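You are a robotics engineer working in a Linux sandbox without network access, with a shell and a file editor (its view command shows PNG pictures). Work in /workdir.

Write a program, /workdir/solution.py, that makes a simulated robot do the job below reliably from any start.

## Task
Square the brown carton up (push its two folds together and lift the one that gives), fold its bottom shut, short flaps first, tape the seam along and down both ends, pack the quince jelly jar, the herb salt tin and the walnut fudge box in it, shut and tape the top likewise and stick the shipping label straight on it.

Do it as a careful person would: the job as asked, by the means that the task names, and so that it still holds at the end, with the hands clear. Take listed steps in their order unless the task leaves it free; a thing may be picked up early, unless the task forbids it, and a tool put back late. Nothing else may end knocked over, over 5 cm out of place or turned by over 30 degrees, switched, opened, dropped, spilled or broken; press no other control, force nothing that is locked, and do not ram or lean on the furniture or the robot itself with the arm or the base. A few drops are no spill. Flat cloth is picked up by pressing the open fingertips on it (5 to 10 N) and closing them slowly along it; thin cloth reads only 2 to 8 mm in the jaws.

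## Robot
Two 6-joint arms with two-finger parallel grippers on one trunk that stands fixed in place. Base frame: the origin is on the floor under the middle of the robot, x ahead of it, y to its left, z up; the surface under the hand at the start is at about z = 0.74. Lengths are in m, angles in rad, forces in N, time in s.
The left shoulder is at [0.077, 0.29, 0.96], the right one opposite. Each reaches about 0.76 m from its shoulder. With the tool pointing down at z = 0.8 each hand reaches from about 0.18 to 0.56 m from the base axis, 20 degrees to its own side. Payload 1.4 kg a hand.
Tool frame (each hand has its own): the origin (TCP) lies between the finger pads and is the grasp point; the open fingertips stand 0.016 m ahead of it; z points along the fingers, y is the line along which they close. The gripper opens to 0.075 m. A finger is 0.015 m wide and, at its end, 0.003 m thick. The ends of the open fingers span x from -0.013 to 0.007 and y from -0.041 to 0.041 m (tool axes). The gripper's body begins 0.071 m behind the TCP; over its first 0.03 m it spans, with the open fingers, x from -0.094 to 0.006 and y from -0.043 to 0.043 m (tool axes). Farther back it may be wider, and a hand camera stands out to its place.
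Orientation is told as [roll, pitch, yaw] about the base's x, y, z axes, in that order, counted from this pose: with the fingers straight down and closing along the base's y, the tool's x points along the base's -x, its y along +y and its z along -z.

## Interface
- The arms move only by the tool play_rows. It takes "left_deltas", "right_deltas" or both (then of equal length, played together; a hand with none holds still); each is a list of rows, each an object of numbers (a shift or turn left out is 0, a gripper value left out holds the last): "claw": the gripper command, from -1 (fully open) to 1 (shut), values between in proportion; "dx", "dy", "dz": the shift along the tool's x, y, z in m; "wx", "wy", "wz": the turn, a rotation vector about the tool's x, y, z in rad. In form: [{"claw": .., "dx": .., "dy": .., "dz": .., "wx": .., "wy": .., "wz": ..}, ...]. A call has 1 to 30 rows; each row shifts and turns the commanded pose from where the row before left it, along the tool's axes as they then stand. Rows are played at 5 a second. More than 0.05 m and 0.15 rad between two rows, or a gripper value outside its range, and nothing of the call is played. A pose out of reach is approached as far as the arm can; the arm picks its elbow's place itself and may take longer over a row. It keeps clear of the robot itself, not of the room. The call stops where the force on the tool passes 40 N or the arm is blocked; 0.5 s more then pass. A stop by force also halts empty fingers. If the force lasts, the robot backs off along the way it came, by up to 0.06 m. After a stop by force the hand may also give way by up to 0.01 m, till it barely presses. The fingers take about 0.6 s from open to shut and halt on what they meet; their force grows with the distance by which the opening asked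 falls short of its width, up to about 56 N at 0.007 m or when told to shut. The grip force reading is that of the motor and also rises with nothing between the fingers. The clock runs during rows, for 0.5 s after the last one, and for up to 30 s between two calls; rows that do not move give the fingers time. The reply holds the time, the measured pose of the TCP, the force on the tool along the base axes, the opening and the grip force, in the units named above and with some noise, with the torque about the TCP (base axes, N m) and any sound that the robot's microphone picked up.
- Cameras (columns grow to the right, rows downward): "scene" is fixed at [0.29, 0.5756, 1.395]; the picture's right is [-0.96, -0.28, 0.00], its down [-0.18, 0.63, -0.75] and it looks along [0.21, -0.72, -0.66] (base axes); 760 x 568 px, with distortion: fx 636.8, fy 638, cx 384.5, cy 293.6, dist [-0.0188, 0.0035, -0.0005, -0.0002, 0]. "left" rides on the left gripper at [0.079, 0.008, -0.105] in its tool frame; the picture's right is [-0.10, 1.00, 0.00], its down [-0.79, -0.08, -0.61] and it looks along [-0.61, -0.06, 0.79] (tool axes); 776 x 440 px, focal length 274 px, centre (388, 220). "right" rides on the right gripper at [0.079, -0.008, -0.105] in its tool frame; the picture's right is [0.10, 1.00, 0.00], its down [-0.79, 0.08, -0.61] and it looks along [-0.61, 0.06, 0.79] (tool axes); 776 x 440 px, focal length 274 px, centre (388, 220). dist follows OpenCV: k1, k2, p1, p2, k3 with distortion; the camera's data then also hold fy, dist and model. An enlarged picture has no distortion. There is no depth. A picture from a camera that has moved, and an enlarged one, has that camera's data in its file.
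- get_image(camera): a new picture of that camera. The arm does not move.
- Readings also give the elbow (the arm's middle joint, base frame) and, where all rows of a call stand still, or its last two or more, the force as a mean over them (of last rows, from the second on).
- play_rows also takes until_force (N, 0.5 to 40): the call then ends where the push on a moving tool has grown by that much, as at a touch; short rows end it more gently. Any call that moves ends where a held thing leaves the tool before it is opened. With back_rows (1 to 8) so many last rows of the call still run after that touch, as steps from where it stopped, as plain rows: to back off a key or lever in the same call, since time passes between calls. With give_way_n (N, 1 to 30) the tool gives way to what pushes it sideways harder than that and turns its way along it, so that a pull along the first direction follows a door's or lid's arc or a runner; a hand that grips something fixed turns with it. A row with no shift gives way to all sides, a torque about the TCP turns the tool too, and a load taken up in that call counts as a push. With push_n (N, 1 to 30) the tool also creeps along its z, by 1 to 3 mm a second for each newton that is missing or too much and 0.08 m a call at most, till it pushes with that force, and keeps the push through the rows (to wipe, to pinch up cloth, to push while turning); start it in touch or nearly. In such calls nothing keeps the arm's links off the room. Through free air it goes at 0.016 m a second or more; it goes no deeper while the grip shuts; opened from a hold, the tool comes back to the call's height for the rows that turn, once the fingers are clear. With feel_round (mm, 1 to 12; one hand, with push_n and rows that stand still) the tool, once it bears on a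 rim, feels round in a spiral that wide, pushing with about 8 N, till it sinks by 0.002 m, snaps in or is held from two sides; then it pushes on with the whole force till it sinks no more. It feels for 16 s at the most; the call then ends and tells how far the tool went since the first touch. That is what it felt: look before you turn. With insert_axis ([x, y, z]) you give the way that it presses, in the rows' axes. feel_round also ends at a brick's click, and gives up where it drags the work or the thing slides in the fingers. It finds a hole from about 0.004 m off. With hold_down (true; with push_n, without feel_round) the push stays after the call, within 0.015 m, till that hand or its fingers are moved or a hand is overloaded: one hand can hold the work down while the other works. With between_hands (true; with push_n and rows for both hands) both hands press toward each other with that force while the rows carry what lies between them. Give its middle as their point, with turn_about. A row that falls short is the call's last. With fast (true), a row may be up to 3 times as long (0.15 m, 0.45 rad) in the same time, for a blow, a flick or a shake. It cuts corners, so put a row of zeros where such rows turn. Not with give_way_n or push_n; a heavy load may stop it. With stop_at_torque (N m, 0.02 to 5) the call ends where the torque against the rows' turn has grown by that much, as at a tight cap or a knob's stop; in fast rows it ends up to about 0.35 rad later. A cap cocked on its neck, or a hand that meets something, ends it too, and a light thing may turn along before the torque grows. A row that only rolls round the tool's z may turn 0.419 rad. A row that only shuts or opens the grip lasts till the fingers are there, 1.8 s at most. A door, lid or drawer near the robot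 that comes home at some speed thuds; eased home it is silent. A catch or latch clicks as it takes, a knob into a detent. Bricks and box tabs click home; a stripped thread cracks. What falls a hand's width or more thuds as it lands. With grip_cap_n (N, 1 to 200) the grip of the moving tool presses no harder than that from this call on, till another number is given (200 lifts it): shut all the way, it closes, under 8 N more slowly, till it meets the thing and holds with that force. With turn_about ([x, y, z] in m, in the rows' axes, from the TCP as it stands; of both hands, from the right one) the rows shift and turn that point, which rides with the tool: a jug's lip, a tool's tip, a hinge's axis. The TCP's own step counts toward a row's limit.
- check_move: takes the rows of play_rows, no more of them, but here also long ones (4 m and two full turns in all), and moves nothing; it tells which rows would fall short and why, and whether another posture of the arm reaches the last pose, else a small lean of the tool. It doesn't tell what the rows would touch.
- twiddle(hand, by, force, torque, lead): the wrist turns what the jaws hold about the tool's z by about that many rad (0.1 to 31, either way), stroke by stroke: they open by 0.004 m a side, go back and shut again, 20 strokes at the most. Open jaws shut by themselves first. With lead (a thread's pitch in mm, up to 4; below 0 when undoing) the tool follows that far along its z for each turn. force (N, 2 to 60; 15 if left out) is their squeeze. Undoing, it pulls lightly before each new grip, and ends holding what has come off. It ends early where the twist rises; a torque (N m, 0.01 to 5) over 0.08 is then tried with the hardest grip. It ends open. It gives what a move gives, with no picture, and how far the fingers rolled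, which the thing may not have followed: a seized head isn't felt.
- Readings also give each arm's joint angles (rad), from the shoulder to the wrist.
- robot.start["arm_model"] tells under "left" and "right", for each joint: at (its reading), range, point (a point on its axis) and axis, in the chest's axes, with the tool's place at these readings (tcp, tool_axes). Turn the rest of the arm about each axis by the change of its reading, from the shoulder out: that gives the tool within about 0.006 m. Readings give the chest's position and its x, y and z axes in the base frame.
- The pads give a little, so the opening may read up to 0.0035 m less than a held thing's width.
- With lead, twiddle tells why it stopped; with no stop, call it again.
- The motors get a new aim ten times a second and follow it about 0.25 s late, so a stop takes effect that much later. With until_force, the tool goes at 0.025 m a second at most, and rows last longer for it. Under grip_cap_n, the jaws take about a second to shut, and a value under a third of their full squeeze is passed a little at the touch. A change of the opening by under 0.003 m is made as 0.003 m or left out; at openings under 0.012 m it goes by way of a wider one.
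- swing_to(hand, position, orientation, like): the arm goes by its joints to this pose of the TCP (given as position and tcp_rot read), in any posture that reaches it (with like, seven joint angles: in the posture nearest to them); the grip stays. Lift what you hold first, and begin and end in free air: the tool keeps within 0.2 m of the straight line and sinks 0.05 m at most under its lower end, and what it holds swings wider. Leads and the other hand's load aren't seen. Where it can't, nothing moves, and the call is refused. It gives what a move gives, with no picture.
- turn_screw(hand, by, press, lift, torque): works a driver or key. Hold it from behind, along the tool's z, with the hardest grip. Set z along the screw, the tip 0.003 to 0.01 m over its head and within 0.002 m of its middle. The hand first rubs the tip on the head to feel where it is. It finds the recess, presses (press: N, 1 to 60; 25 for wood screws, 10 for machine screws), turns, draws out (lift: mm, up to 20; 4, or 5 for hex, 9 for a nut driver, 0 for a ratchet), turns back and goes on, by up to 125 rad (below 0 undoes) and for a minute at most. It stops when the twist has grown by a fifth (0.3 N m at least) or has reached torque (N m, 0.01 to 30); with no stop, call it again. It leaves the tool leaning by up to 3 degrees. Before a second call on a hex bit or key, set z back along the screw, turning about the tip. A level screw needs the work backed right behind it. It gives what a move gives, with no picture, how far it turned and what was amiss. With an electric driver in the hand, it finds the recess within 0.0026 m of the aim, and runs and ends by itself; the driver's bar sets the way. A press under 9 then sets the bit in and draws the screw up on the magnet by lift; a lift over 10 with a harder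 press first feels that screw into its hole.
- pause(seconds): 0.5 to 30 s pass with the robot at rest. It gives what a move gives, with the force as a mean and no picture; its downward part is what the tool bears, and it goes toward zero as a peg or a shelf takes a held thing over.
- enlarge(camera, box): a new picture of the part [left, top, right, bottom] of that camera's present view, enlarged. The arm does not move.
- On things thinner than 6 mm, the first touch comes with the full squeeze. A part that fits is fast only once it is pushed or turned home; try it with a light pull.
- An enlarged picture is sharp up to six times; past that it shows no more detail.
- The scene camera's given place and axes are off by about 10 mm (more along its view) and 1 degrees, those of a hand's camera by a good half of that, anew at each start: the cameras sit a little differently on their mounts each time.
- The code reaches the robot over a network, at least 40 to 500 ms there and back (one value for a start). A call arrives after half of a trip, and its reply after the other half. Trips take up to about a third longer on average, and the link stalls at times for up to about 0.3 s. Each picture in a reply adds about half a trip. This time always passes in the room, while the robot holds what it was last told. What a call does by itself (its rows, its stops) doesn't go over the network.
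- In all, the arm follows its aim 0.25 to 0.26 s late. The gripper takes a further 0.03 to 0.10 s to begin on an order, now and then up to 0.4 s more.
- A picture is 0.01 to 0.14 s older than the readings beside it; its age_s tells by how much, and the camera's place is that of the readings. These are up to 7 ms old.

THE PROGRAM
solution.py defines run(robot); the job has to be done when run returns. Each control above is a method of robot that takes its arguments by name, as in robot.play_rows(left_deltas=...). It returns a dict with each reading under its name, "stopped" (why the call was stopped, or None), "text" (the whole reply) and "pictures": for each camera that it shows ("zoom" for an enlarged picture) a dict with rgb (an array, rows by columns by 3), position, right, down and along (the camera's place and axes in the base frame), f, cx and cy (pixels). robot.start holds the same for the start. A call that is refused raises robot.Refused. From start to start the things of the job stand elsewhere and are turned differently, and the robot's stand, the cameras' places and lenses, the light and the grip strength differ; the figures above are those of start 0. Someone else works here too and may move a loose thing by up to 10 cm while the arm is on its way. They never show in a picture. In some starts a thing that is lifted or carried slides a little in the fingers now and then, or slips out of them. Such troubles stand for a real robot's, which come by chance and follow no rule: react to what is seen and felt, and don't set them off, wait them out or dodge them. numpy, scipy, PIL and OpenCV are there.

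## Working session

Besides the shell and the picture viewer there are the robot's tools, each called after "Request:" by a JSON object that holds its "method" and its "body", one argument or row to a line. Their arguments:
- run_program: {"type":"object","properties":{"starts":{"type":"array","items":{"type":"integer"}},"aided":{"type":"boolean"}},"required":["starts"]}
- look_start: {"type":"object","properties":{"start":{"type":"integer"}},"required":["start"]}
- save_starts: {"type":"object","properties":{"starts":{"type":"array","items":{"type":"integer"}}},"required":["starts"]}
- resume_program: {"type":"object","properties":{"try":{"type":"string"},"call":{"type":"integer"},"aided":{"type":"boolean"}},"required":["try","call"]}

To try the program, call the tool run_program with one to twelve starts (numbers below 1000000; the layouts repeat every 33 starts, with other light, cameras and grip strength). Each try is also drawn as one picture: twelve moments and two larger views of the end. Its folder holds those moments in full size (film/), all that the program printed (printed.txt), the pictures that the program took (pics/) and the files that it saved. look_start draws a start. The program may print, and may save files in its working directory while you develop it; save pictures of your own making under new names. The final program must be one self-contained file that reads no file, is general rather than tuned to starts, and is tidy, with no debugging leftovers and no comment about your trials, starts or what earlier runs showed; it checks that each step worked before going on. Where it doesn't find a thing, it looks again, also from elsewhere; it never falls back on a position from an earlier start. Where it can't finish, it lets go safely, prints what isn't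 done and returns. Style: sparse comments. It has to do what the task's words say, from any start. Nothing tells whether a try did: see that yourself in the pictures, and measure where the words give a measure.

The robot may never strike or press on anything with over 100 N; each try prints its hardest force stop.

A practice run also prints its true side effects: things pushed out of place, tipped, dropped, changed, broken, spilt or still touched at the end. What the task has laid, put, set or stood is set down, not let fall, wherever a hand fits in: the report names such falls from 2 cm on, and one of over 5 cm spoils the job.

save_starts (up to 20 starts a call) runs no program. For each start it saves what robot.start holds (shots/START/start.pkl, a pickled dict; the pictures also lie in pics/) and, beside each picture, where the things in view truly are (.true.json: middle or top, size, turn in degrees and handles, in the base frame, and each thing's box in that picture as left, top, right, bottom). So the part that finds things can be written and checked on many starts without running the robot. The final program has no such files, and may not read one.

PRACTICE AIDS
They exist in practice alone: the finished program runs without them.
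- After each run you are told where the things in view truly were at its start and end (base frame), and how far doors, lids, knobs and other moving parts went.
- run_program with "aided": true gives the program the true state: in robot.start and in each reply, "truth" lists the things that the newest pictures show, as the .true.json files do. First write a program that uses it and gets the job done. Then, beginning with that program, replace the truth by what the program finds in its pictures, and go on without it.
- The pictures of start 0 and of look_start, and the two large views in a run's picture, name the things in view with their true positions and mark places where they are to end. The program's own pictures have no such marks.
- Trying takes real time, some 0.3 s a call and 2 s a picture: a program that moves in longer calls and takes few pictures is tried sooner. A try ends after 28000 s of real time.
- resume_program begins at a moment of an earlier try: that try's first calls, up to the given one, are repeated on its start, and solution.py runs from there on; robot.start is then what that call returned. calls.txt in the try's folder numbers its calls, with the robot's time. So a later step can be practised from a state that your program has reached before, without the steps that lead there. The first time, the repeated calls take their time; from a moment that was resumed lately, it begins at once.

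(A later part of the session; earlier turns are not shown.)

Request:
{"method": "run_program", "body": {
  "starts": [230,220,233,234,235,236,238,240,241,242,243,244],
  "aided": true
}}

```text
start 230: the program ran to its end; ended at 1022 s after 614 calls; force stops 0; side effects: none; picture: runs/104_start230/film.png
truly, at the start (base frame, m): brown carton middle [0.522, -0.169, 0.742], turned -85.0 degrees; quince jelly jar middle [0.526, 0.03, 0.777], turned -80.0 degrees; brown carton inside top [0.475, -0.173, 0.816], turned -85.0 degrees; herb salt tin middle [0.513, 0.106, 0.77], turned -95.0 degrees; walnut fudge box middle [0.362, 0.015, 0.758], turned 91.0 degrees; shipping label middle [0.646, 0.014, 0.815], turned -104.0 degrees; brown carton left bottom flap middle [0.434, -0.144, 0.748], turned to 0.0 degrees (shut 90.0, open 0.0); brown carton front bottom flap middle [0.433, -0.177, 0.742], turned to 0.0 degrees (shut 90.0, open 0.0); brown carton back bottom flap middle [0.445, -0.321, 0.751], turned to 0.0 degrees (shut 90.0, open 0.0); brown carton left wall middle [0.52, -0.137, 0.748], turned to 2.0 degrees (shut 90.0, open 0.0); brown carton right bottom flap middle [0.452, -0.353, 0.744], turned to -0.0 degrees (shut 90.0, open 0.0); brown carton back wall middle [0.535, -0.313, 0.751], turned to 178.0 degrees (shut 90.0, open 0.0); label stand middle [0.675, 0.007, 0.777], turned -104.0 degrees; brown carton left top flap middle [0.606, -0.129, 0.748], turned to 0.0 degrees (shut 90.0, open 0.0); brown carton front top flap middle [0.612, -0.161, 0.742], turned to 0.0 degrees (shut 90.0, open 0.0)
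truly, at the end (base frame, m): brown carton middle [0.436, -0.256, 0.795], turned 133.0 degrees; shipping label middle [0.512, -0.179, 0.85], turned -138.0 degrees; brown carton front top flap middle [0.462, -0.231, 0.848], turned to 90.2 degrees (shut 90.0, open 0.0); brown carton right top flap middle [0.441, -0.153, 0.844], turned to 90.0 degrees (shut 90.0, open 0.0); brown carton right wall middle [0.415, -0.126, 0.795], turned to 88.6 degrees (shut 90.0, open 0.0); brown carton back top flap middle [0.515, -0.177, 0.848], turned to 90.3 degrees (shut 90.0, open 0.0); brown carton left top flap middle [0.536, -0.256, 0.844], turned to 90.0 degrees (shut 90.0, open 0.0); brown carton front bottom flap middle [0.462, -0.231, 0.742], turned to 90.0 degrees (shut 90.0, open 0.0); brown carton back wall middle [0.541, -0.152, 0.795], turned to 91.4 degrees (shut 90.0, open 0.0); brown carton left wall middle [0.562, -0.282, 0.795], turned to 88.6 degrees (shut 90.0, open 0.0)
truly, parts that move: brown carton left bottom flap turns from 90 (shut) to 0 (open) degrees: 0 at the start, 0 to 144.1 on the way, 89.7 at the end; brown carton front bottom flap turns from 90 (shut) to 0 (open) degrees: 0 at the start, -16.4 to 90.3 on the way, 90 at the end; brown carton back bottom flap turns from 90 (shut) to 0 (open) degrees: 0 at the start, -17.3 to 90.3 on the way, 90 at the end; brown carton left wall turns from 90 (shut) to 0 (open) degrees: 2 at the start, 2 to 135 on the way, 88.6 at the end; brown carton right bottom flap turns from 90 (shut) to 0 (open) degrees: -0 at the start, -0.1 to 144 on the way, 89.7 at the end; brown carton back wall turns from 90 (shut) to 0 (open) degrees: 178 at the start, 45 to 178 on the way, 91.4 at the end; brown carton left top flap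 turns from 90 (shut) to 0 (open) degrees: 0 at the start, -1.4 to 144.6 on the way, 90 at the end; brown carton front top flap turns from 90 (shut) to 0 (open) degrees: 0 at the start, -1.2 to 90.3 on the way, 90.2 at the end

start 220: the program ran to its end; ended at 1351 s after 696 calls; force stops 0; side effects: none; picture: runs/104_start220/film.png
truly, at the start (base frame, m): brown carton middle [0.478, -0.128, 0.742], turned -61.0 degrees; quince jelly jar middle [0.492, 0.051, 0.777], turned -103.0 degrees; brown carton inside top [0.436, -0.151, 0.816], turned -61.0 degrees; herb salt tin middle [0.483, 0.14, 0.77], turned -105.0 degrees; walnut fudge box middle [0.384, 0.078, 0.758], turned 113.0 degrees; shipping label middle [0.612, 0.091, 0.815], turned -119.0 degrees; brown carton left bottom flap middle [0.386, -0.141, 0.748], turned to 0.0 degrees (shut 90.0, open 0.0); brown carton front bottom flap middle [0.399, -0.171, 0.742], turned to 0.0 degrees (shut 90.0, open 0.0); brown carton left wall middle [0.462, -0.1, 0.748], turned to 2.0 degrees (shut 90.0, open 0.0); brown carton back bottom flap middle [0.468, -0.299, 0.751], turned to 0.0 degrees (shut 90.0, open 0.0); brown carton left top flap middle [0.538, -0.059, 0.748], turned to 0.0 degrees (shut 90.0, open 0.0); brown carton front top flap middle [0.557, -0.085, 0.742], turned to 0.0 degrees (shut 90.0, open 0.0); brown carton right bottom flap middle [0.487, -0.326, 0.744], turned to -0.0 degrees (shut 90.0, open 0.0); brown carton back wall middle [0.547, -0.256, 0.751], turned to 178.0 degrees (shut 90.0, open 0.0); brown carton right wall middle [0.563, -0.285, 0.744], turned to 2.0 degrees (shut 90.0, open 0.0); brown carton back top flap middle [0.626, -0.213, 0.751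], turned to 0.0 degrees (shut 90.0, open 0.0)
truly, at the end (base frame, m): brown carton middle [0.433, -0.251, 0.795], turned 131.0 degrees; shipping label middle [0.518, -0.182, 0.85], turned -139.0 degrees; brown carton front top flap middle [0.461, -0.227, 0.848], turned to 90.2 degrees (shut 90.0, open 0.0); brown carton right top flap middle [0.443, -0.147, 0.844], turned to 90.0 degrees (shut 90.0, open 0.0); brown carton right wall middle [0.418, -0.12, 0.795], turned to 88.3 degrees (shut 90.0, open 0.0); brown carton back top flap middle [0.515, -0.175, 0.848], turned to 90.3 degrees (shut 90.0, open 0.0); brown carton left top flap middle [0.533, -0.254, 0.844], turned to 90.0 degrees (shut 90.0, open 0.0); brown carton front bottom flap middle [0.461, -0.227, 0.742], turned to 90.0 degrees (shut 90.0, open 0.0); brown carton left wall middle [0.558, -0.281, 0.795], turned to 88.3 degrees (shut 90.0, open 0.0); brown carton back wall middle [0.542, -0.15, 0.795], turned to 91.7 degrees (shut 90.0, open 0.0)
truly, parts that move: brown carton left bottom flap turns from 90 (shut) to 0 (open) degrees: 0 at the start, 0 to 146.4 on the way, 89.7 at the end; brown carton front bottom flap turns from 90 (shut) to 0 (open) degrees: 0 at the start, -18.3 to 90.3 on the way, 90 at the end; brown carton left wall turns from 90 (shut) to 0 (open) degrees: 2 at the start, 2 to 135 on the way, 88.3 at the end; brown carton back bottom flap turns from 90 (shut) to 0 (open) degrees: 0 at the start, -14.8 to 90.4 on the way, 90 at the end; brown carton left top flap turns from 90 (shut) to 0 (open) degrees: 0 at the start, -1.5 to 151.1 on the way, 90 at the end; brown carton front top flap turns from 90 (shut) to 0 (open) degrees: 0 at the start, -1.2 to 90.3 on the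 way, 90.2 at the end; brown carton right bottom flap turns from 90 (shut) to 0 (open) degrees: -0 at the start, -0.1 to 146.9 on the way, 89.7 at the end; brown carton back wall turns from 90 (shut) to 0 (open) degrees: 178 at the start, 45 to 178 on the way, 91.7 at the end

start 233: the program ran to its end; ended at 1146 s after 633 calls; force stops 0; side effects: none; picture: runs/104_start233/film.png
truly, at the start (base frame, m): brown carton middle [0.441, -0.183, 0.742], turned -95.0 degrees; quince jelly jar middle [0.452, 0.032, 0.777], turned -88.0 degrees; brown carton inside top [0.394, -0.178, 0.816], turned -95.0 degrees; herb salt tin middle [0.469, 0.134, 0.77], turned -97.0 degrees; walnut fudge box middle [0.365, 0.072, 0.758], turned -101.0 degrees; shipping label middle [0.55, 0.042, 0.815], turned -82.0 degrees; brown carton front bottom flap middle [0.351, -0.174, 0.742], turned to 0.0 degrees (shut 90.0, open 0.0); brown carton left bottom flap middle [0.358, -0.142, 0.748], turned to 0.0 degrees (shut 90.0, open 0.0); brown carton back bottom flap middle [0.337, -0.319, 0.751], turned to 0.0 degrees (shut 90.0, open 0.0); brown carton left wall middle [0.444, -0.15, 0.748], turned to 2.0 degrees (shut 90.0, open 0.0); brown carton back wall middle [0.427, -0.327, 0.751], turned to 178.0 degrees (shut 90.0, open 0.0); brown carton right bottom flap middle [0.338, -0.351, 0.744], turned to -0.0 degrees (shut 90.0, open 0.0); brown carton right wall middle [0.424, -0.36, 0.744], turned to 2.0 degrees (shut 90.0, open 0.0); brown carton left top flap middle [0.529, -0.158, 0.748], turned to 0.0 degrees (shut 90.0, open 0.0); brown carton front top flap middle [0.53, -0.191, 0.742], turned to 0.0 degrees (shut 90.0, open 0.0); brown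 carton back top flap middle [0.517, -0.335, 0.751], turned to 0.0 degrees (shut 90.0, open 0.0)
truly, at the end (base frame, m): brown carton middle [0.439, -0.257, 0.795], turned 133.0 degrees; shipping label middle [0.512, -0.182, 0.85], turned -138.0 degrees; brown carton front top flap middle [0.466, -0.231, 0.848], turned to 90.2 degrees (shut 90.0, open 0.0); brown carton right top flap middle [0.443, -0.151, 0.844], turned to 89.9 degrees (shut 90.0, open 0.0); brown carton right wall middle [0.417, -0.126, 0.795], turned to 87.4 degrees (shut 90.0, open 0.0); brown carton back top flap middle [0.515, -0.175, 0.848], turned to 90.2 degrees (shut 90.0, open 0.0); brown carton left top flap middle [0.538, -0.255, 0.844], turned to 89.9 degrees (shut 90.0, open 0.0); brown carton front bottom flap middle [0.466, -0.231, 0.742], turned to 90.0 degrees (shut 90.0, open 0.0); brown carton back wall middle [0.542, -0.15, 0.795], turned to 92.6 degrees (shut 90.0, open 0.0); brown carton left wall middle [0.564, -0.281, 0.795], turned to 87.4 degrees (shut 90.0, open 0.0)
truly, parts that move: brown carton front bottom flap turns from 90 (shut) to 0 (open) degrees: 0 at the start, -16.8 to 90.3 on the way, 90 at the end; brown carton left bottom flap turns from 90 (shut) to 0 (open) degrees: 0 at the start, 0 to 142.7 on the way, 89.7 at the end; brown carton back bottom flap turns from 90 (shut) to 0 (open) degrees: 0 at the start, -16.9 to 90.4 on the way, 90.2 at the end; brown carton left wall turns from 90 (shut) to 0 (open) degrees: 2 at the start, 2 to 135 on the way, 87.4 at the end; brown carton back wall turns from 90 (shut) to 0 (open) degrees: 178 at the start, 45 to 178 on the way, 92.6 at the end; brown carton right bottom flap turns from 90 (shut) to 0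 (open) degrees: -0 at the start, -0 to 142.4 on the way, 89.7 at the end; brown carton right wall turns from 90 (shut) to 0 (open) degrees: 2 at the start, 2 to 135 on the way, 87.4 at the end; brown carton left top flap turns from 90 (shut) to 0 (open) degrees: 0 at the start, -1.4 to 150.5 on the way, 89.9 at the end

start 234: the program ran to its end; ended at 1162 s after 671 calls; force stops 0; side effects: none; picture: runs/104_start234/film.png
truly, at the start (base frame, m): brown carton middle [0.445, -0.167, 0.742], turned -90.0 degrees; quince jelly jar middle [0.446, 0.01, 0.777], turned -90.0 degrees; brown carton inside top [0.398, -0.167, 0.816], turned -90.0 degrees; herb salt tin middle [0.446, 0.11, 0.77], turned -90.0 degrees; walnut fudge box middle [0.317, 0.093, 0.758], turned 64.0 degrees; shipping label middle [0.559, 0.05, 0.815], turned -90.0 degrees; brown carton left bottom flap middle [0.359, -0.135, 0.748], turned to 0.0 degrees (shut 90.0, open 0.0); brown carton front bottom flap middle [0.355, -0.167, 0.742], turned to 0.0 degrees (shut 90.0, open 0.0); brown carton back bottom flap middle [0.355, -0.312, 0.751], turned to 0.0 degrees (shut 90.0, open 0.0); brown carton left wall middle [0.445, -0.135, 0.748], turned to 2.0 degrees (shut 90.0, open 0.0); brown carton back wall middle [0.445, -0.312, 0.751], turned to 178.0 degrees (shut 90.0, open 0.0); brown carton left top flap middle [0.532, -0.135, 0.748], turned to 0.0 degrees (shut 90.0, open 0.0); brown carton front top flap middle [0.536, -0.167, 0.742], turned to 0.0 degrees (shut 90.0, open 0.0); brown carton back top flap middle [0.535, -0.312, 0.751], turned to 0.0 degrees (shut 90.0, open 0.0)
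truly, at the end (base frame, m): brown carton middle [0.434, -0.255, 0.795], turned 132.0 degrees; shipping label middle [0.525, -0.178, 0.85], turned -139.0 degrees; brown carton front top flap middle [0.461, -0.23, 0.848], turned to 90.2 degrees (shut 90.0, open 0.0); brown carton right top flap middle [0.441, -0.152, 0.844], turned to 90.0 degrees (shut 90.0, open 0.0); brown carton right wall middle [0.416, -0.125, 0.795], turned to 89.0 degrees (shut 90.0, open 0.0); brown carton back top flap middle [0.515, -0.178, 0.848], turned to 90.3 degrees (shut 90.0, open 0.0); brown carton left top flap middle [0.535, -0.256, 0.844], turned to 90.0 degrees (shut 90.0, open 0.0); brown carton back wall middle [0.542, -0.153, 0.795], turned to 91.0 degrees (shut 90.0, open 0.0); brown carton left wall middle [0.56, -0.283, 0.795], turned to 89.0 degrees (shut 90.0, open 0.0)
truly, parts that move: brown carton left bottom flap turns from 90 (shut) to 0 (open) degrees: 0 at the start, 0 to 143.9 on the way, 89.7 at the end; brown carton front bottom flap turns from 90 (shut) to 0 (open) degrees: 0 at the start, -17.4 to 90.3 on the way, 90 at the end; brown carton back bottom flap turns from 90 (shut) to 0 (open) degrees: 0 at the start, -17.1 to 90.3 on the way, 90 at the end; brown carton left wall turns from 90 (shut) to 0 (open) degrees: 2 at the start, 2 to 135 on the way, 89 at the end; brown carton back wall turns from 90 (shut) to 0 (open) degrees: 178 at the start, 45 to 178 on the way, 91 at the end; brown carton left top flap turns from 90 (shut) to 0 (open) degrees: 0 at the start, -1.5 to 135.1 on the way, 90 at the end; brown carton front top flap turns from 90 (shut) to 0 (open) degrees: 0 at the start, 0 to 90.3 on the way, 90.2 at the end; brown carton back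 top flap turns from 90 (shut) to 0 (open) degrees: 0 at the start, -1.4 to 90.3 on the way, 90.3 at the end

start 235: the program ran to its end; ended at 1501 s after 929 calls; force stops 0; side effects: none; picture: runs/104_start235/film.png
truly, at the start (base frame, m): brown carton middle [0.491, -0.227, 0.742], turned -78.0 degrees; quince jelly jar middle [0.43, -0.026, 0.777], turned -83.0 degrees; brown carton inside top [0.445, -0.237, 0.816], turned -78.0 degrees; herb salt tin middle [0.452, 0.089, 0.77], turned -75.0 degrees; walnut fudge box middle [0.325, -0.05, 0.758], turned 148.0 degrees; shipping label middle [0.554, -0.035, 0.815], turned -88.0 degrees; brown carton left bottom flap middle [0.4, -0.213, 0.748], turned to 0.0 degrees (shut 90.0, open 0.0); brown carton front bottom flap middle [0.403, -0.246, 0.742], turned to 0.0 degrees (shut 90.0, open 0.0); brown carton back bottom flap middle [0.433, -0.387, 0.751], turned to 0.0 degrees (shut 90.0, open 0.0); brown carton left wall middle [0.484, -0.195, 0.748], turned to 2.0 degrees (shut 90.0, open 0.0); brown carton back wall middle [0.521, -0.369, 0.751], turned to 178.0 degrees (shut 90.0, open 0.0); brown carton left top flap middle [0.569, -0.177, 0.748], turned to 0.0 degrees (shut 90.0, open 0.0); brown carton front top flap middle [0.579, -0.208, 0.742], turned to 0.0 degrees (shut 90.0, open 0.0); red tape gun middle [0.452, -0.558, 0.769], turned -2.0 degrees; brown carton back top flap middle [0.609, -0.35, 0.751], turned to 0.0 degrees (shut 90.0, open 0.0); label stand middle [0.584, -0.034, 0.777], turned -88.0 degrees
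truly, at the end (base frame, m): brown carton middle [0.438, -0.252, 0.795], turned 135.0 degrees; walnut fudge box middle [0.513, -0.177, 0.765], turned -47.0 degrees; shipping label middle [0.52, -0.181, 0.85], turned -139.0 degrees; brown carton front top flap middle [0.464, -0.226, 0.848], turned to 90.2 degrees (shut 90.0, open 0.0); brown carton right top flap middle [0.441, -0.148, 0.844], turned to 90.0 degrees (shut 90.0, open 0.0); brown carton right wall middle [0.415, -0.122, 0.795], turned to 88.8 degrees (shut 90.0, open 0.0); brown carton back top flap middle [0.516, -0.171, 0.848], turned to 90.3 degrees (shut 90.0, open 0.0); brown carton left top flap middle [0.539, -0.249, 0.844], turned to 90.0 degrees (shut 90.0, open 0.0); brown carton right bottom flap middle [0.441, -0.148, 0.745], turned to 89.7 degrees (shut 90.0, open 0.0); brown carton back wall middle [0.542, -0.145, 0.795], turned to 91.2 degrees (shut 90.0, open 0.0); brown carton left wall middle [0.565, -0.275, 0.795], turned to 88.8 degrees (shut 90.0, open 0.0)
truly, parts that move: brown carton left bottom flap turns from 90 (shut) to 0 (open) degrees: 0 at the start, 0 to 137.4 on the way, 89.7 at the end; brown carton front bottom flap turns from 90 (shut) to 0 (open) degrees: 0 at the start, -15 to 90.3 on the way, 90 at the end; brown carton back bottom flap turns from 90 (shut) to 0 (open) degrees: 0 at the start, -19.2 to 90.3 on the way, 90 at the end; brown carton left wall turns from 90 (shut) to 0 (open) degrees: 2 at the start, 2 to 135 on the way, 88.8 at the end; brown carton back wall turns from 90 (shut) to 0 (open) degrees: 178 at the start, 45 to 178 on the way, 91.2 at the end; brown carton left top flap turns from 90 (shut) to 0 (open) degrees: 0 at the start, -1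 to 141.3 on the way, 90 at the end; brown carton front top flap turns from 90 (shut) to 0 (open) degrees: 0 at the start, 0 to 90.3 on the way, 90.2 at the end; brown carton back top flap turns from 90 (shut) to 0 (open) degrees: 0 at the start, -0.8 to 90.3 on the way, 90.3 at the end

start 236: the program ran to its end; ended at 1704 s after 970 calls; force stops 0; side effects: none; picture: runs/104_start236/film.png
truly, at the start (base frame, m): brown carton middle [0.521, -0.193, 0.742], turned -63.0 degrees; quince jelly jar middle [0.48, 0.084, 0.777], turned -100.0 degrees; brown carton inside top [0.479, -0.214, 0.816], turned -63.0 degrees; herb salt tin middle [0.509, 0.181, 0.77], turned -92.0 degrees; walnut fudge box middle [0.391, 0.123, 0.758], turned -75.0 degrees; shipping label middle [0.624, 0.106, 0.815], turned -102.0 degrees; brown carton left bottom flap middle [0.429, -0.202, 0.748], turned to 0.0 degrees (shut 90.0, open 0.0); brown carton front bottom flap middle [0.441, -0.233, 0.742], turned to 0.0 degrees (shut 90.0, open 0.0); brown carton left wall middle [0.506, -0.164, 0.748], turned to 2.0 degrees (shut 90.0, open 0.0); brown carton back bottom flap middle [0.506, -0.363, 0.751], turned to 0.0 degrees (shut 90.0, open 0.0); brown carton left top flap middle [0.583, -0.125, 0.748], turned to 0.0 degrees (shut 90.0, open 0.0); brown carton back wall middle [0.586, -0.322, 0.751], turned to 178.0 degrees (shut 90.0, open 0.0); brown carton front top flap middle [0.601, -0.152, 0.742], turned to 0.0 degrees (shut 90.0, open 0.0); brown carton back top flap middle [0.667, -0.282, 0.751], turned to 0.0 degrees (shut 90.0, open 0.0); red tape gun middle [0.552, -0.523, 0.769], turned 23.0 degrees
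truly, at the end (base frame, m): brown carton middle [0.43, -0.251, 0.795], turned 131.0 degrees; walnut fudge box middle [0.508, -0.181, 0.765], turned 132.0 degrees; shipping label middle [0.517, -0.177, 0.85], turned -140.0 degrees; brown carton front top flap middle [0.458, -0.227, 0.848], turned to 90.2 degrees (shut 90.0, open 0.0); brown carton right top flap middle [0.44, -0.149, 0.844], turned to 89.9 degrees (shut 90.0, open 0.0); brown carton right wall middle [0.415, -0.121, 0.795], turned to 89.0 degrees (shut 90.0, open 0.0); brown carton back top flap middle [0.513, -0.176, 0.848], turned to 90.2 degrees (shut 90.0, open 0.0); brown carton left top flap middle [0.531, -0.255, 0.844], turned to 89.9 degrees (shut 90.0, open 0.0); brown carton left wall middle [0.556, -0.282, 0.795], turned to 89.0 degrees (shut 90.0, open 0.0); brown carton back wall middle [0.541, -0.152, 0.795], turned to 91.0 degrees (shut 90.0, open 0.0)
truly, parts that move: brown carton left bottom flap turns from 90 (shut) to 0 (open) degrees: 0 at the start, 0 to 144.7 on the way, 89.7 at the end; brown carton front bottom flap turns from 90 (shut) to 0 (open) degrees: 0 at the start, -17.5 to 90.3 on the way, 90 at the end; brown carton left wall turns from 90 (shut) to 0 (open) degrees: 2 at the start, 2 to 135 on the way, 89 at the end; brown carton back bottom flap turns from 90 (shut) to 0 (open) degrees: 0 at the start, -17.1 to 90.4 on the way, 90 at the end; brown carton left top flap turns from 90 (shut) to 0 (open) degrees: 0 at the start, -1 to 137.7 on the way, 89.9 at the end; brown carton back wall turns from 90 (shut) to 0 (open) degrees: 178 at the start, 45 to 178 on the way, 91 at the end; brown carton front top flap turns from 90 (shut) to 0 (open) degrees: 0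 at the start, -1.3 to 90.3 on the way, 90.2 at the end; brown carton back top flap turns from 90 (shut) to 0 (open) degrees: 0 at the start, -0.2 to 90.3 on the way, 90.2 at the end

start 238: the program ran to its end; ended at 1081 s after 646 calls; force stops 0; side effects: none; picture: runs/104_start238/film.png
truly, at the start (base frame, m): brown carton middle [0.436, -0.164, 0.742], turned -112.0 degrees; quince jelly jar middle [0.376, 0.045, 0.777], turned -97.0 degrees; brown carton inside top [0.392, -0.147, 0.816], turned -112.0 degrees; herb salt tin middle [0.426, 0.15, 0.77], turned -55.0 degrees; walnut fudge box middle [0.309, 0.15, 0.758], turned 83.0 degrees; shipping label middle [0.548, 0.061, 0.815], turned -106.0 degrees; brown carton front bottom flap middle [0.353, -0.131, 0.742], turned to 0.0 degrees (shut 90.0, open 0.0); brown carton left bottom flap middle [0.368, -0.102, 0.748], turned to 0.0 degrees (shut 90.0, open 0.0); brown carton back bottom flap middle [0.299, -0.265, 0.751], turned to 0.0 degrees (shut 90.0, open 0.0); brown carton right bottom flap middle [0.29, -0.297, 0.744], turned to -0.0 degrees (shut 90.0, open 0.0); brown carton left wall middle [0.448, -0.134, 0.748], turned to 2.0 degrees (shut 90.0, open 0.0); brown carton back wall middle [0.382, -0.299, 0.751], turned to 178.0 degrees (shut 90.0, open 0.0); brown carton right wall middle [0.37, -0.329, 0.744], turned to 2.0 degrees (shut 90.0, open 0.0); brown carton left top flap middle [0.528, -0.166, 0.748], turned to 0.0 degrees (shut 90.0, open 0.0); brown carton front top flap middle [0.52, -0.198, 0.742], turned to 0.0 degrees (shut 90.0, open 0.0); brown carton back top flap middle [0.466, -0.332, 0.751], turned to 0.0 degrees (shut 90.0, open 0.0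)
truly, at the end (base frame, m): brown carton middle [0.427, -0.252, 0.795], turned 131.0 degrees; shipping label middle [0.509, -0.174, 0.85], turned -142.0 degrees; brown carton front top flap middle [0.455, -0.228, 0.848], turned to 90.2 degrees (shut 90.0, open 0.0); brown carton right top flap middle [0.437, -0.149, 0.844], turned to 90.0 degrees (shut 90.0, open 0.0); brown carton right wall middle [0.412, -0.121, 0.795], turned to 88.5 degrees (shut 90.0, open 0.0); brown carton back top flap middle [0.509, -0.176, 0.848], turned to 90.3 degrees (shut 90.0, open 0.0); brown carton left top flap middle [0.528, -0.255, 0.844], turned to 90.0 degrees (shut 90.0, open 0.0); brown carton front bottom flap middle [0.455, -0.228, 0.742], turned to 90.0 degrees (shut 90.0, open 0.0); brown carton left wall middle [0.553, -0.282, 0.795], turned to 88.5 degrees (shut 90.0, open 0.0); brown carton back wall middle [0.537, -0.151, 0.795], turned to 91.5 degrees (shut 90.0, open 0.0)
truly, parts that move: brown carton front bottom flap turns from 90 (shut) to 0 (open) degrees: 0 at the start, -18.1 to 90.3 on the way, 90 at the end; brown carton left bottom flap turns from 90 (shut) to 0 (open) degrees: 0 at the start, 0 to 149.2 on the way, 89.8 at the end; brown carton back bottom flap turns from 90 (shut) to 0 (open) degrees: 0 at the start, -16.5 to 90.3 on the way, 90 at the end; brown carton right bottom flap turns from 90 (shut) to 0 (open) degrees: -0 at the start, -0.1 to 139 on the way, 89.8 at the end; brown carton left wall turns from 90 (shut) to 0 (open) degrees: 2 at the start, 2 to 135 on the way, 88.5 at the end; brown carton back wall turns from 90 (shut) to 0 (open) degrees: 178 at the start, 45 to 178 on the way, 91.5 at the end; brown carton right wall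 turns from 90 (shut) to 0 (open) degrees: 2 at the start, 2 to 135 on the way, 88.5 at the end; brown carton left top flap turns from 90 (shut) to 0 (open) degrees: 0 at the start, -1.1 to 145.4 on the way, 90 at the end

start 240: the program ran to its end; ended at 1316 s after 758 calls; force stops 1, the hardest at 40 N; side effects: none; picture: runs/104_start240/film.png
truly, at the start (base frame, m): brown carton middle [0.469, -0.104, 0.742], turned -73.0 degrees; quince jelly jar middle [0.448, 0.169, 0.777], turned -86.0 degrees; brown carton inside top [0.424, -0.118, 0.816], turned -73.0 degrees; herb salt tin middle [0.439, 0.277, 0.77], turned -107.0 degrees; walnut fudge box middle [0.339, 0.168, 0.758], turned 47.0 degrees; shipping label middle [0.557, 0.213, 0.815], turned -127.0 degrees; brown carton left bottom flap middle [0.377, -0.098, 0.748], turned to 0.0 degrees (shut 90.0, open 0.0); brown carton front bottom flap middle [0.383, -0.13, 0.742], turned to 0.0 degrees (shut 90.0, open 0.0); brown carton left wall middle [0.46, -0.073, 0.748], turned to 2.0 degrees (shut 90.0, open 0.0); brown carton back bottom flap middle [0.424, -0.269, 0.751], turned to 0.0 degrees (shut 90.0, open 0.0); brown carton right bottom flap middle [0.437, -0.299, 0.744], turned to -0.0 degrees (shut 90.0, open 0.0); brown carton back wall middle [0.51, -0.243, 0.751], turned to 178.0 degrees (shut 90.0, open 0.0); brown carton left top flap middle [0.543, -0.049, 0.748], turned to 0.0 degrees (shut 90.0, open 0.0); brown carton front top flap middle [0.556, -0.079, 0.742], turned to 0.0 degrees (shut 90.0, open 0.0); brown carton back top flap middle [0.597, -0.218, 0.751], turned to 0.0 degrees (shut 90.0, open 0.0); red tape gun middle [0.469, -0.437,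 0.769], turned 23.0 degrees
truly, at the end (base frame, m): brown carton middle [0.428, -0.251, 0.795], turned 132.0 degrees; shipping label middle [0.51, -0.175, 0.85], turned -142.0 degrees; brown carton front top flap middle [0.456, -0.226, 0.848], turned to 90.2 degrees (shut 90.0, open 0.0); brown carton right top flap middle [0.436, -0.148, 0.844], turned to 90.0 degrees (shut 90.0, open 0.0); brown carton right wall middle [0.411, -0.121, 0.795], turned to 88.8 degrees (shut 90.0, open 0.0); brown carton back top flap middle [0.51, -0.174, 0.848], turned to 90.3 degrees (shut 90.0, open 0.0); brown carton left top flap middle [0.529, -0.252, 0.844], turned to 90.0 degrees (shut 90.0, open 0.0); brown carton left wall middle [0.554, -0.279, 0.795], turned to 88.8 degrees (shut 90.0, open 0.0); brown carton back wall middle [0.537, -0.149, 0.795], turned to 91.2 degrees (shut 90.0, open 0.0); red tape gun middle [0.466, -0.439, 0.769], turned 23.0 degrees
truly, parts that move: brown carton left bottom flap turns from 90 (shut) to 0 (open) degrees: 0 at the start, 0 to 141.6 on the way, 89.7 at the end; brown carton front bottom flap turns from 90 (shut) to 0 (open) degrees: 0 at the start, -17.6 to 90.3 on the way, 90 at the end; brown carton left wall turns from 90 (shut) to 0 (open) degrees: 2 at the start, 2 to 135 on the way, 88.8 at the end; brown carton back bottom flap turns from 90 (shut) to 0 (open) degrees: 0 at the start, -17.6 to 90.4 on the way, 90 at the end; brown carton right bottom flap turns from 90 (shut) to 0 (open) degrees: -0 at the start, -0 to 146.9 on the way, 89.7 at the end; brown carton back wall turns from 90 (shut) to 0 (open) degrees: 178 at the start, 45 to 178 on the way, 91.2 at the end; brown carton left top flap turns from 90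 (shut) to 0 (open) degrees: 0 at the start, -0.9 to 142.3 on the way, 90 at the end; brown carton front top flap turns from 90 (shut) to 0 (open) degrees: 0 at the start, -1.5 to 90.3 on the way, 90.2 at the end

start 241: the program ran to its end; ended at 967 s after 640 calls; force stops 0; side effects: none; picture: runs/104_start241/film.png
truly, at the start (base frame, m): brown carton middle [0.39, -0.141, 0.742], turned -98.0 degrees; quince jelly jar middle [0.41, 0.042, 0.777], turned -102.0 degrees; brown carton inside top [0.343, -0.134, 0.816], turned -98.0 degrees; herb salt tin middle [0.431, 0.174, 0.77], turned -73.0 degrees; walnut fudge box middle [0.298, 0.104, 0.758], turned -179.0 degrees; shipping label middle [0.543, 0.11, 0.815], turned -110.0 degrees; brown carton back wall middle [0.37, -0.284, 0.751], turned to 178.0 degrees (shut 90.0, open 0.0); brown carton back bottom flap middle [0.281, -0.272, 0.751], turned to 0.0 degrees (shut 90.0, open 0.0); brown carton front bottom flap middle [0.301, -0.129, 0.742], turned to 0.0 degrees (shut 90.0, open 0.0); brown carton left bottom flap middle [0.309, -0.097, 0.748], turned to 0.0 degrees (shut 90.0, open 0.0); brown carton left wall middle [0.394, -0.108, 0.748], turned to 2.0 degrees (shut 90.0, open 0.0); brown carton right bottom flap middle [0.28, -0.305, 0.744], turned to -0.0 degrees (shut 90.0, open 0.0); brown carton right wall middle [0.366, -0.317, 0.744], turned to 2.0 degrees (shut 90.0, open 0.0); brown carton back top flap middle [0.459, -0.297, 0.751], turned to 0.0 degrees (shut 90.0, open 0.0); brown carton front top flap middle [0.479, -0.153, 0.742], turned to 0.0 degrees (shut 90.0, open 0.0); brown carton left top flap middle [0.48, -0.12, 0.748], turned to 0.0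 degrees (shut 90.0, open 0.0)
truly, at the end (base frame, m): brown carton middle [0.429, -0.255, 0.795], turned 131.0 degrees; shipping label middle [0.514, -0.179, 0.85], turned -140.0 degrees; brown carton front top flap middle [0.457, -0.231, 0.848], turned to 90.2 degrees (shut 90.0, open 0.0); brown carton right top flap middle [0.439, -0.152, 0.844], turned to 90.0 degrees (shut 90.0, open 0.0); brown carton right wall middle [0.414, -0.125, 0.795], turned to 89.1 degrees (shut 90.0, open 0.0); brown carton back top flap middle [0.512, -0.18, 0.848], turned to 90.3 degrees (shut 90.0, open 0.0); brown carton left top flap middle [0.53, -0.258, 0.844], turned to 90.0 degrees (shut 90.0, open 0.0); brown carton front bottom flap middle [0.457, -0.231, 0.742], turned to 90.0 degrees (shut 90.0, open 0.0); red tape gun middle [0.382, -0.467, 0.769], turned 1.0 degrees; brown carton left wall middle [0.555, -0.285, 0.795], turned to 89.1 degrees (shut 90.0, open 0.0); brown carton back wall middle [0.54, -0.155, 0.795], turned to 90.9 degrees (shut 90.0, open 0.0)
truly, parts that move: brown carton back wall turns from 90 (shut) to 0 (open) degrees: 178 at the start, 45 to 178 on the way, 90.9 at the end; brown carton back bottom flap turns from 90 (shut) to 0 (open) degrees: 0 at the start, -16.9 to 90.3 on the way, 90 at the end; brown carton front bottom flap turns from 90 (shut) to 0 (open) degrees: 0 at the start, -16.7 to 90.2 on the way, 90 at the end; brown carton left bottom flap turns from 90 (shut) to 0 (open) degrees: 0 at the start, 0 to 146.6 on the way, 89.7 at the end; brown carton left wall turns from 90 (shut) to 0 (open) degrees: 2 at the start, 2 to 135 on the way, 89.1 at the end; brown carton right bottom flap turns from 90 (shut) to 0 (open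) degrees: -0 at the start, -0 to 146.7 on the way, 89.7 at the end; brown carton right wall turns from 90 (shut) to 0 (open) degrees: 2 at the start, 2 to 135 on the way, 89.1 at the end; brown carton back top flap turns from 90 (shut) to 0 (open) degrees: 0 at the start, -0.3 to 90.3 on the way, 90.3 at the end

start 242: the program ran to its end; ended at 1279 s after 815 calls; force stops 0; side effects: none; picture: runs/104_start242/film.png
truly, at the start (base frame, m): brown carton middle [0.408, -0.154, 0.742], turned -63.0 degrees; quince jelly jar middle [0.406, 0.098, 0.777], turned -67.0 degrees; brown carton inside top [0.366, -0.175, 0.816], turned -63.0 degrees; herb salt tin middle [0.418, 0.211, 0.77], turned -56.0 degrees; walnut fudge box middle [0.269, 0.144, 0.758], turned -151.0 degrees; shipping label middle [0.539, 0.139, 0.815], turned -92.0 degrees; brown carton left bottom flap middle [0.316, -0.164, 0.748], turned to 0.0 degrees (shut 90.0, open 0.0); brown carton left wall middle [0.393, -0.125, 0.748], turned to 2.0 degrees (shut 90.0, open 0.0); brown carton front bottom flap middle [0.327, -0.195, 0.742], turned to 0.0 degrees (shut 90.0, open 0.0); brown carton left top flap middle [0.47, -0.086, 0.748], turned to 0.0 degrees (shut 90.0, open 0.0); brown carton front top flap middle [0.488, -0.113, 0.742], turned to 0.0 degrees (shut 90.0, open 0.0); brown carton back bottom flap middle [0.393, -0.324, 0.751], turned to 0.0 degrees (shut 90.0, open 0.0); brown carton back wall middle [0.473, -0.283, 0.751], turned to 178.0 degrees (shut 90.0, open 0.0); brown carton back top flap middle [0.553, -0.243, 0.751], turned to 0.0 degrees (shut 90.0, open 0.0); label stand middle [0.568, 0.138, 0.777], turned -92.0 degrees; red tape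 gun middle [0.445, -0.483, 0.769], turned -1.0 degrees
truly, at the end (base frame, m): brown carton middle [0.428, -0.252, 0.795], turned 132.0 degrees; shipping label middle [0.507, -0.174, 0.85], turned -140.0 degrees; brown carton front top flap middle [0.455, -0.227, 0.848], turned to 90.2 degrees (shut 90.0, open 0.0); brown carton right top flap middle [0.435, -0.149, 0.844], turned to 90.0 degrees (shut 90.0, open 0.0); brown carton right wall middle [0.41, -0.122, 0.795], turned to 88.8 degrees (shut 90.0, open 0.0); brown carton back top flap middle [0.508, -0.174, 0.848], turned to 90.3 degrees (shut 90.0, open 0.0); brown carton left top flap middle [0.528, -0.253, 0.844], turned to 90.0 degrees (shut 90.0, open 0.0); brown carton front bottom flap middle [0.455, -0.227, 0.742], turned to 90.0 degrees (shut 90.0, open 0.0); brown carton left wall middle [0.554, -0.279, 0.795], turned to 88.8 degrees (shut 90.0, open 0.0); brown carton back wall middle [0.536, -0.149, 0.795], turned to 91.2 degrees (shut 90.0, open 0.0)
truly, parts that move: brown carton left bottom flap turns from 90 (shut) to 0 (open) degrees: 0 at the start, 0 to 141.6 on the way, 89.7 at the end; brown carton left wall turns from 90 (shut) to 0 (open) degrees: 2 at the start, 2 to 135 on the way, 88.8 at the end; brown carton front bottom flap turns from 90 (shut) to 0 (open) degrees: 0 at the start, -18 to 90.3 on the way, 90 at the end; brown carton left top flap turns from 90 (shut) to 0 (open) degrees: 0 at the start, -1.3 to 143 on the way, 90 at the end; brown carton front top flap turns from 90 (shut) to 0 (open) degrees: 0 at the start, -2.1 to 90.3 on the way, 90.2 at the end; brown carton back bottom flap turns from 90 (shut) to 0 (open) degrees: 0 at the start, -17.5 to 90.3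 on the way, 90 at the end; brown carton back wall turns from 90 (shut) to 0 (open) degrees: 178 at the start, 45 to 178 on the way, 91.2 at the end; brown carton back top flap turns from 90 (shut) to 0 (open) degrees: 0 at the start, -1 to 90.3 on the way, 90.3 at the end

start 243: the program ran to its end; ended at 1141 s after 620 calls; force stops 0; side effects: none; picture: runs/104_start243/film.png
truly, at the start (base frame, m): brown carton middle [0.474, -0.157, 0.742], turned -88.0 degrees; quince jelly jar middle [0.44, 0.065, 0.777], turned -84.0 degrees; brown carton inside top [0.427, -0.159, 0.816], turned -88.0 degrees; herb salt tin middle [0.459, 0.162, 0.77], turned -97.0 degrees; walnut fudge box middle [0.342, 0.068, 0.758], turned -76.0 degrees; shipping label middle [0.566, 0.074, 0.815], turned -104.0 degrees; brown carton left bottom flap middle [0.387, -0.128, 0.748], turned to 0.0 degrees (shut 90.0, open 0.0); brown carton front bottom flap middle [0.384, -0.161, 0.742], turned to 0.0 degrees (shut 90.0, open 0.0); brown carton back bottom flap middle [0.39, -0.305, 0.751], turned to 0.0 degrees (shut 90.0, open 0.0); brown carton left wall middle [0.473, -0.124, 0.748], turned to 2.0 degrees (shut 90.0, open 0.0); brown carton right bottom flap middle [0.395, -0.338, 0.744], turned to -0.0 degrees (shut 90.0, open 0.0); brown carton back wall middle [0.48, -0.302, 0.751], turned to 178.0 degrees (shut 90.0, open 0.0); brown carton right wall middle [0.482, -0.335, 0.744], turned to 2.0 degrees (shut 90.0, open 0.0); brown carton left top flap middle [0.559, -0.121, 0.748], turned to 0.0 degrees (shut 90.0, open 0.0); brown carton front top flap middle [0.564, -0.153, 0.742], turned to 0.0 degrees (shut 90.0, open 0.0); brown carton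 back top flap middle [0.57, -0.298, 0.751], turned to 0.0 degrees (shut 90.0, open 0.0)
truly, at the end (base frame, m): brown carton middle [0.431, -0.249, 0.795], turned 133.0 degrees; shipping label middle [0.509, -0.178, 0.85], turned -137.0 degrees; brown carton front top flap middle [0.458, -0.224, 0.848], turned to 90.2 degrees (shut 90.0, open 0.0); brown carton right top flap middle [0.436, -0.145, 0.844], turned to 90.0 degrees (shut 90.0, open 0.0); brown carton right wall middle [0.41, -0.119, 0.795], turned to 88.4 degrees (shut 90.0, open 0.0); brown carton back top flap middle [0.509, -0.17, 0.848], turned to 90.3 degrees (shut 90.0, open 0.0); brown carton left top flap middle [0.531, -0.248, 0.843], turned to 91.2 degrees (shut 90.0, open 0.0); brown carton front bottom flap middle [0.458, -0.224, 0.742], turned to 90.0 degrees (shut 90.0, open 0.0); brown carton left wall middle [0.557, -0.274, 0.795], turned to 88.4 degrees (shut 90.0, open 0.0); brown carton back wall middle [0.536, -0.144, 0.795], turned to 91.6 degrees (shut 90.0, open 0.0)
truly, parts that move: brown carton left bottom flap turns from 90 (shut) to 0 (open) degrees: 0 at the start, 0 to 144.4 on the way, 89.7 at the end; brown carton front bottom flap turns from 90 (shut) to 0 (open) degrees: 0 at the start, -19.4 to 90.3 on the way, 90 at the end; brown carton back bottom flap turns from 90 (shut) to 0 (open) degrees: 0 at the start, -14.8 to 90.3 on the way, 90 at the end; brown carton left wall turns from 90 (shut) to 0 (open) degrees: 2 at the start, 2 to 135 on the way, 88.4 at the end; brown carton right bottom flap turns from 90 (shut) to 0 (open) degrees: -0 at the start, -0.1 to 145.7 on the way, 89.7 at the end; brown carton back wall turns from 90 (shut) to 0 (open)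 degrees: 178 at the start, 45 to 178 on the way, 91.6 at the end; brown carton right wall turns from 90 (shut) to 0 (open) degrees: 2 at the start, 2 to 135 on the way, 88.4 at the end; brown carton left top flap turns from 90 (shut) to 0 (open) degrees: 0 at the start, -1.5 to 154.1 on the way, 91.2 at the end

start 244: the program ran to its end; ended at 978 s after 623 calls; force stops 0; side effects: none; picture: runs/104_start244/film.png
truly, at the start (base frame, m): brown carton middle [0.44, -0.147, 0.742], turned -117.0 degrees; quince jelly jar middle [0.431, 0.08, 0.777], turned -86.0 degrees; brown carton inside top [0.397, -0.126, 0.816], turned -117.0 degrees; herb salt tin middle [0.446, 0.167, 0.77], turned -89.0 degrees; walnut fudge box middle [0.323, 0.119, 0.758], turned -41.0 degrees; shipping label middle [0.547, 0.043, 0.815], turned -81.0 degrees; brown carton front bottom flap middle [0.359, -0.107, 0.742], turned to 0.0 degrees (shut 90.0, open 0.0); brown carton left bottom flap middle [0.377, -0.079, 0.748], turned to 0.0 degrees (shut 90.0, open 0.0); brown carton back bottom flap middle [0.294, -0.236, 0.751], turned to 0.0 degrees (shut 90.0, open 0.0); brown carton right bottom flap middle [0.283, -0.267, 0.744], turned to -0.0 degrees (shut 90.0, open 0.0); brown carton left wall middle [0.454, -0.118, 0.748], turned to 2.0 degrees (shut 90.0, open 0.0); brown carton back wall middle [0.375, -0.277, 0.751], turned to 178.0 degrees (shut 90.0, open 0.0); brown carton right wall middle [0.36, -0.306, 0.744], turned to 2.0 degrees (shut 90.0, open 0.0); brown carton left top flap middle [0.531, -0.156, 0.748], turned to 0.0 degrees (shut 90.0, open 0.0); brown carton front top flap middle [0.52, -0.187, 0.742], turned to 0.0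 degrees (shut 90.0, open 0.0); brown carton back top flap middle [0.455, -0.317, 0.751], turned to 0.0 degrees (shut 90.0, open 0.0)
truly, at the end (base frame, m): brown carton middle [0.43, -0.253, 0.795], turned 132.0 degrees; shipping label middle [0.515, -0.179, 0.85], turned -138.0 degrees; brown carton front top flap middle [0.457, -0.229, 0.848], turned to 90.2 degrees (shut 90.0, open 0.0); brown carton right top flap middle [0.438, -0.15, 0.844], turned to 90.0 degrees (shut 90.0, open 0.0); brown carton right wall middle [0.413, -0.123, 0.795], turned to 88.5 degrees (shut 90.0, open 0.0); brown carton back top flap middle [0.511, -0.176, 0.848], turned to 90.3 degrees (shut 90.0, open 0.0); brown carton left top flap middle [0.53, -0.255, 0.844], turned to 90.0 degrees (shut 90.0, open 0.0); brown carton front bottom flap middle [0.457, -0.229, 0.742], turned to 90.0 degrees (shut 90.0, open 0.0); brown carton left wall middle [0.555, -0.282, 0.795], turned to 88.5 degrees (shut 90.0, open 0.0); brown carton back wall middle [0.538, -0.152, 0.795], turned to 91.5 degrees (shut 90.0, open 0.0)
truly, parts that move: brown carton front bottom flap turns from 90 (shut) to 0 (open) degrees: 0 at the start, -22.8 to 90.3 on the way, 90 at the end; brown carton left bottom flap turns from 90 (shut) to 0 (open) degrees: 0 at the start, -0.9 to 148.5 on the way, 89.7 at the end; brown carton back bottom flap turns from 90 (shut) to 0 (open) degrees: 0 at the start, -14.7 to 90.3 on the way, 90.2 at the end; brown carton right bottom flap turns from 90 (shut) to 0 (open) degrees: -0 at the start, -0.3 to 145 on the way, 89.8 at the end; brown carton left wall turns from 90 (shut) to 0 (open) degrees: 2 at the start, 2 to 135 on the way, 88.5 at the end; brown carton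 back wall turns from 90 (shut) to 0 (open) degrees: 178 at the start, 45 to 178 on the way, 91.5 at the end; brown carton right wall turns from 90 (shut) to 0 (open) degrees: 2 at the start, 2 to 135 on the way, 88.5 at the end; brown carton left top flap turns from 90 (shut) to 0 (open) degrees: 0 at the start, -1.3 to 146.4 on the way, 90 at the end
```

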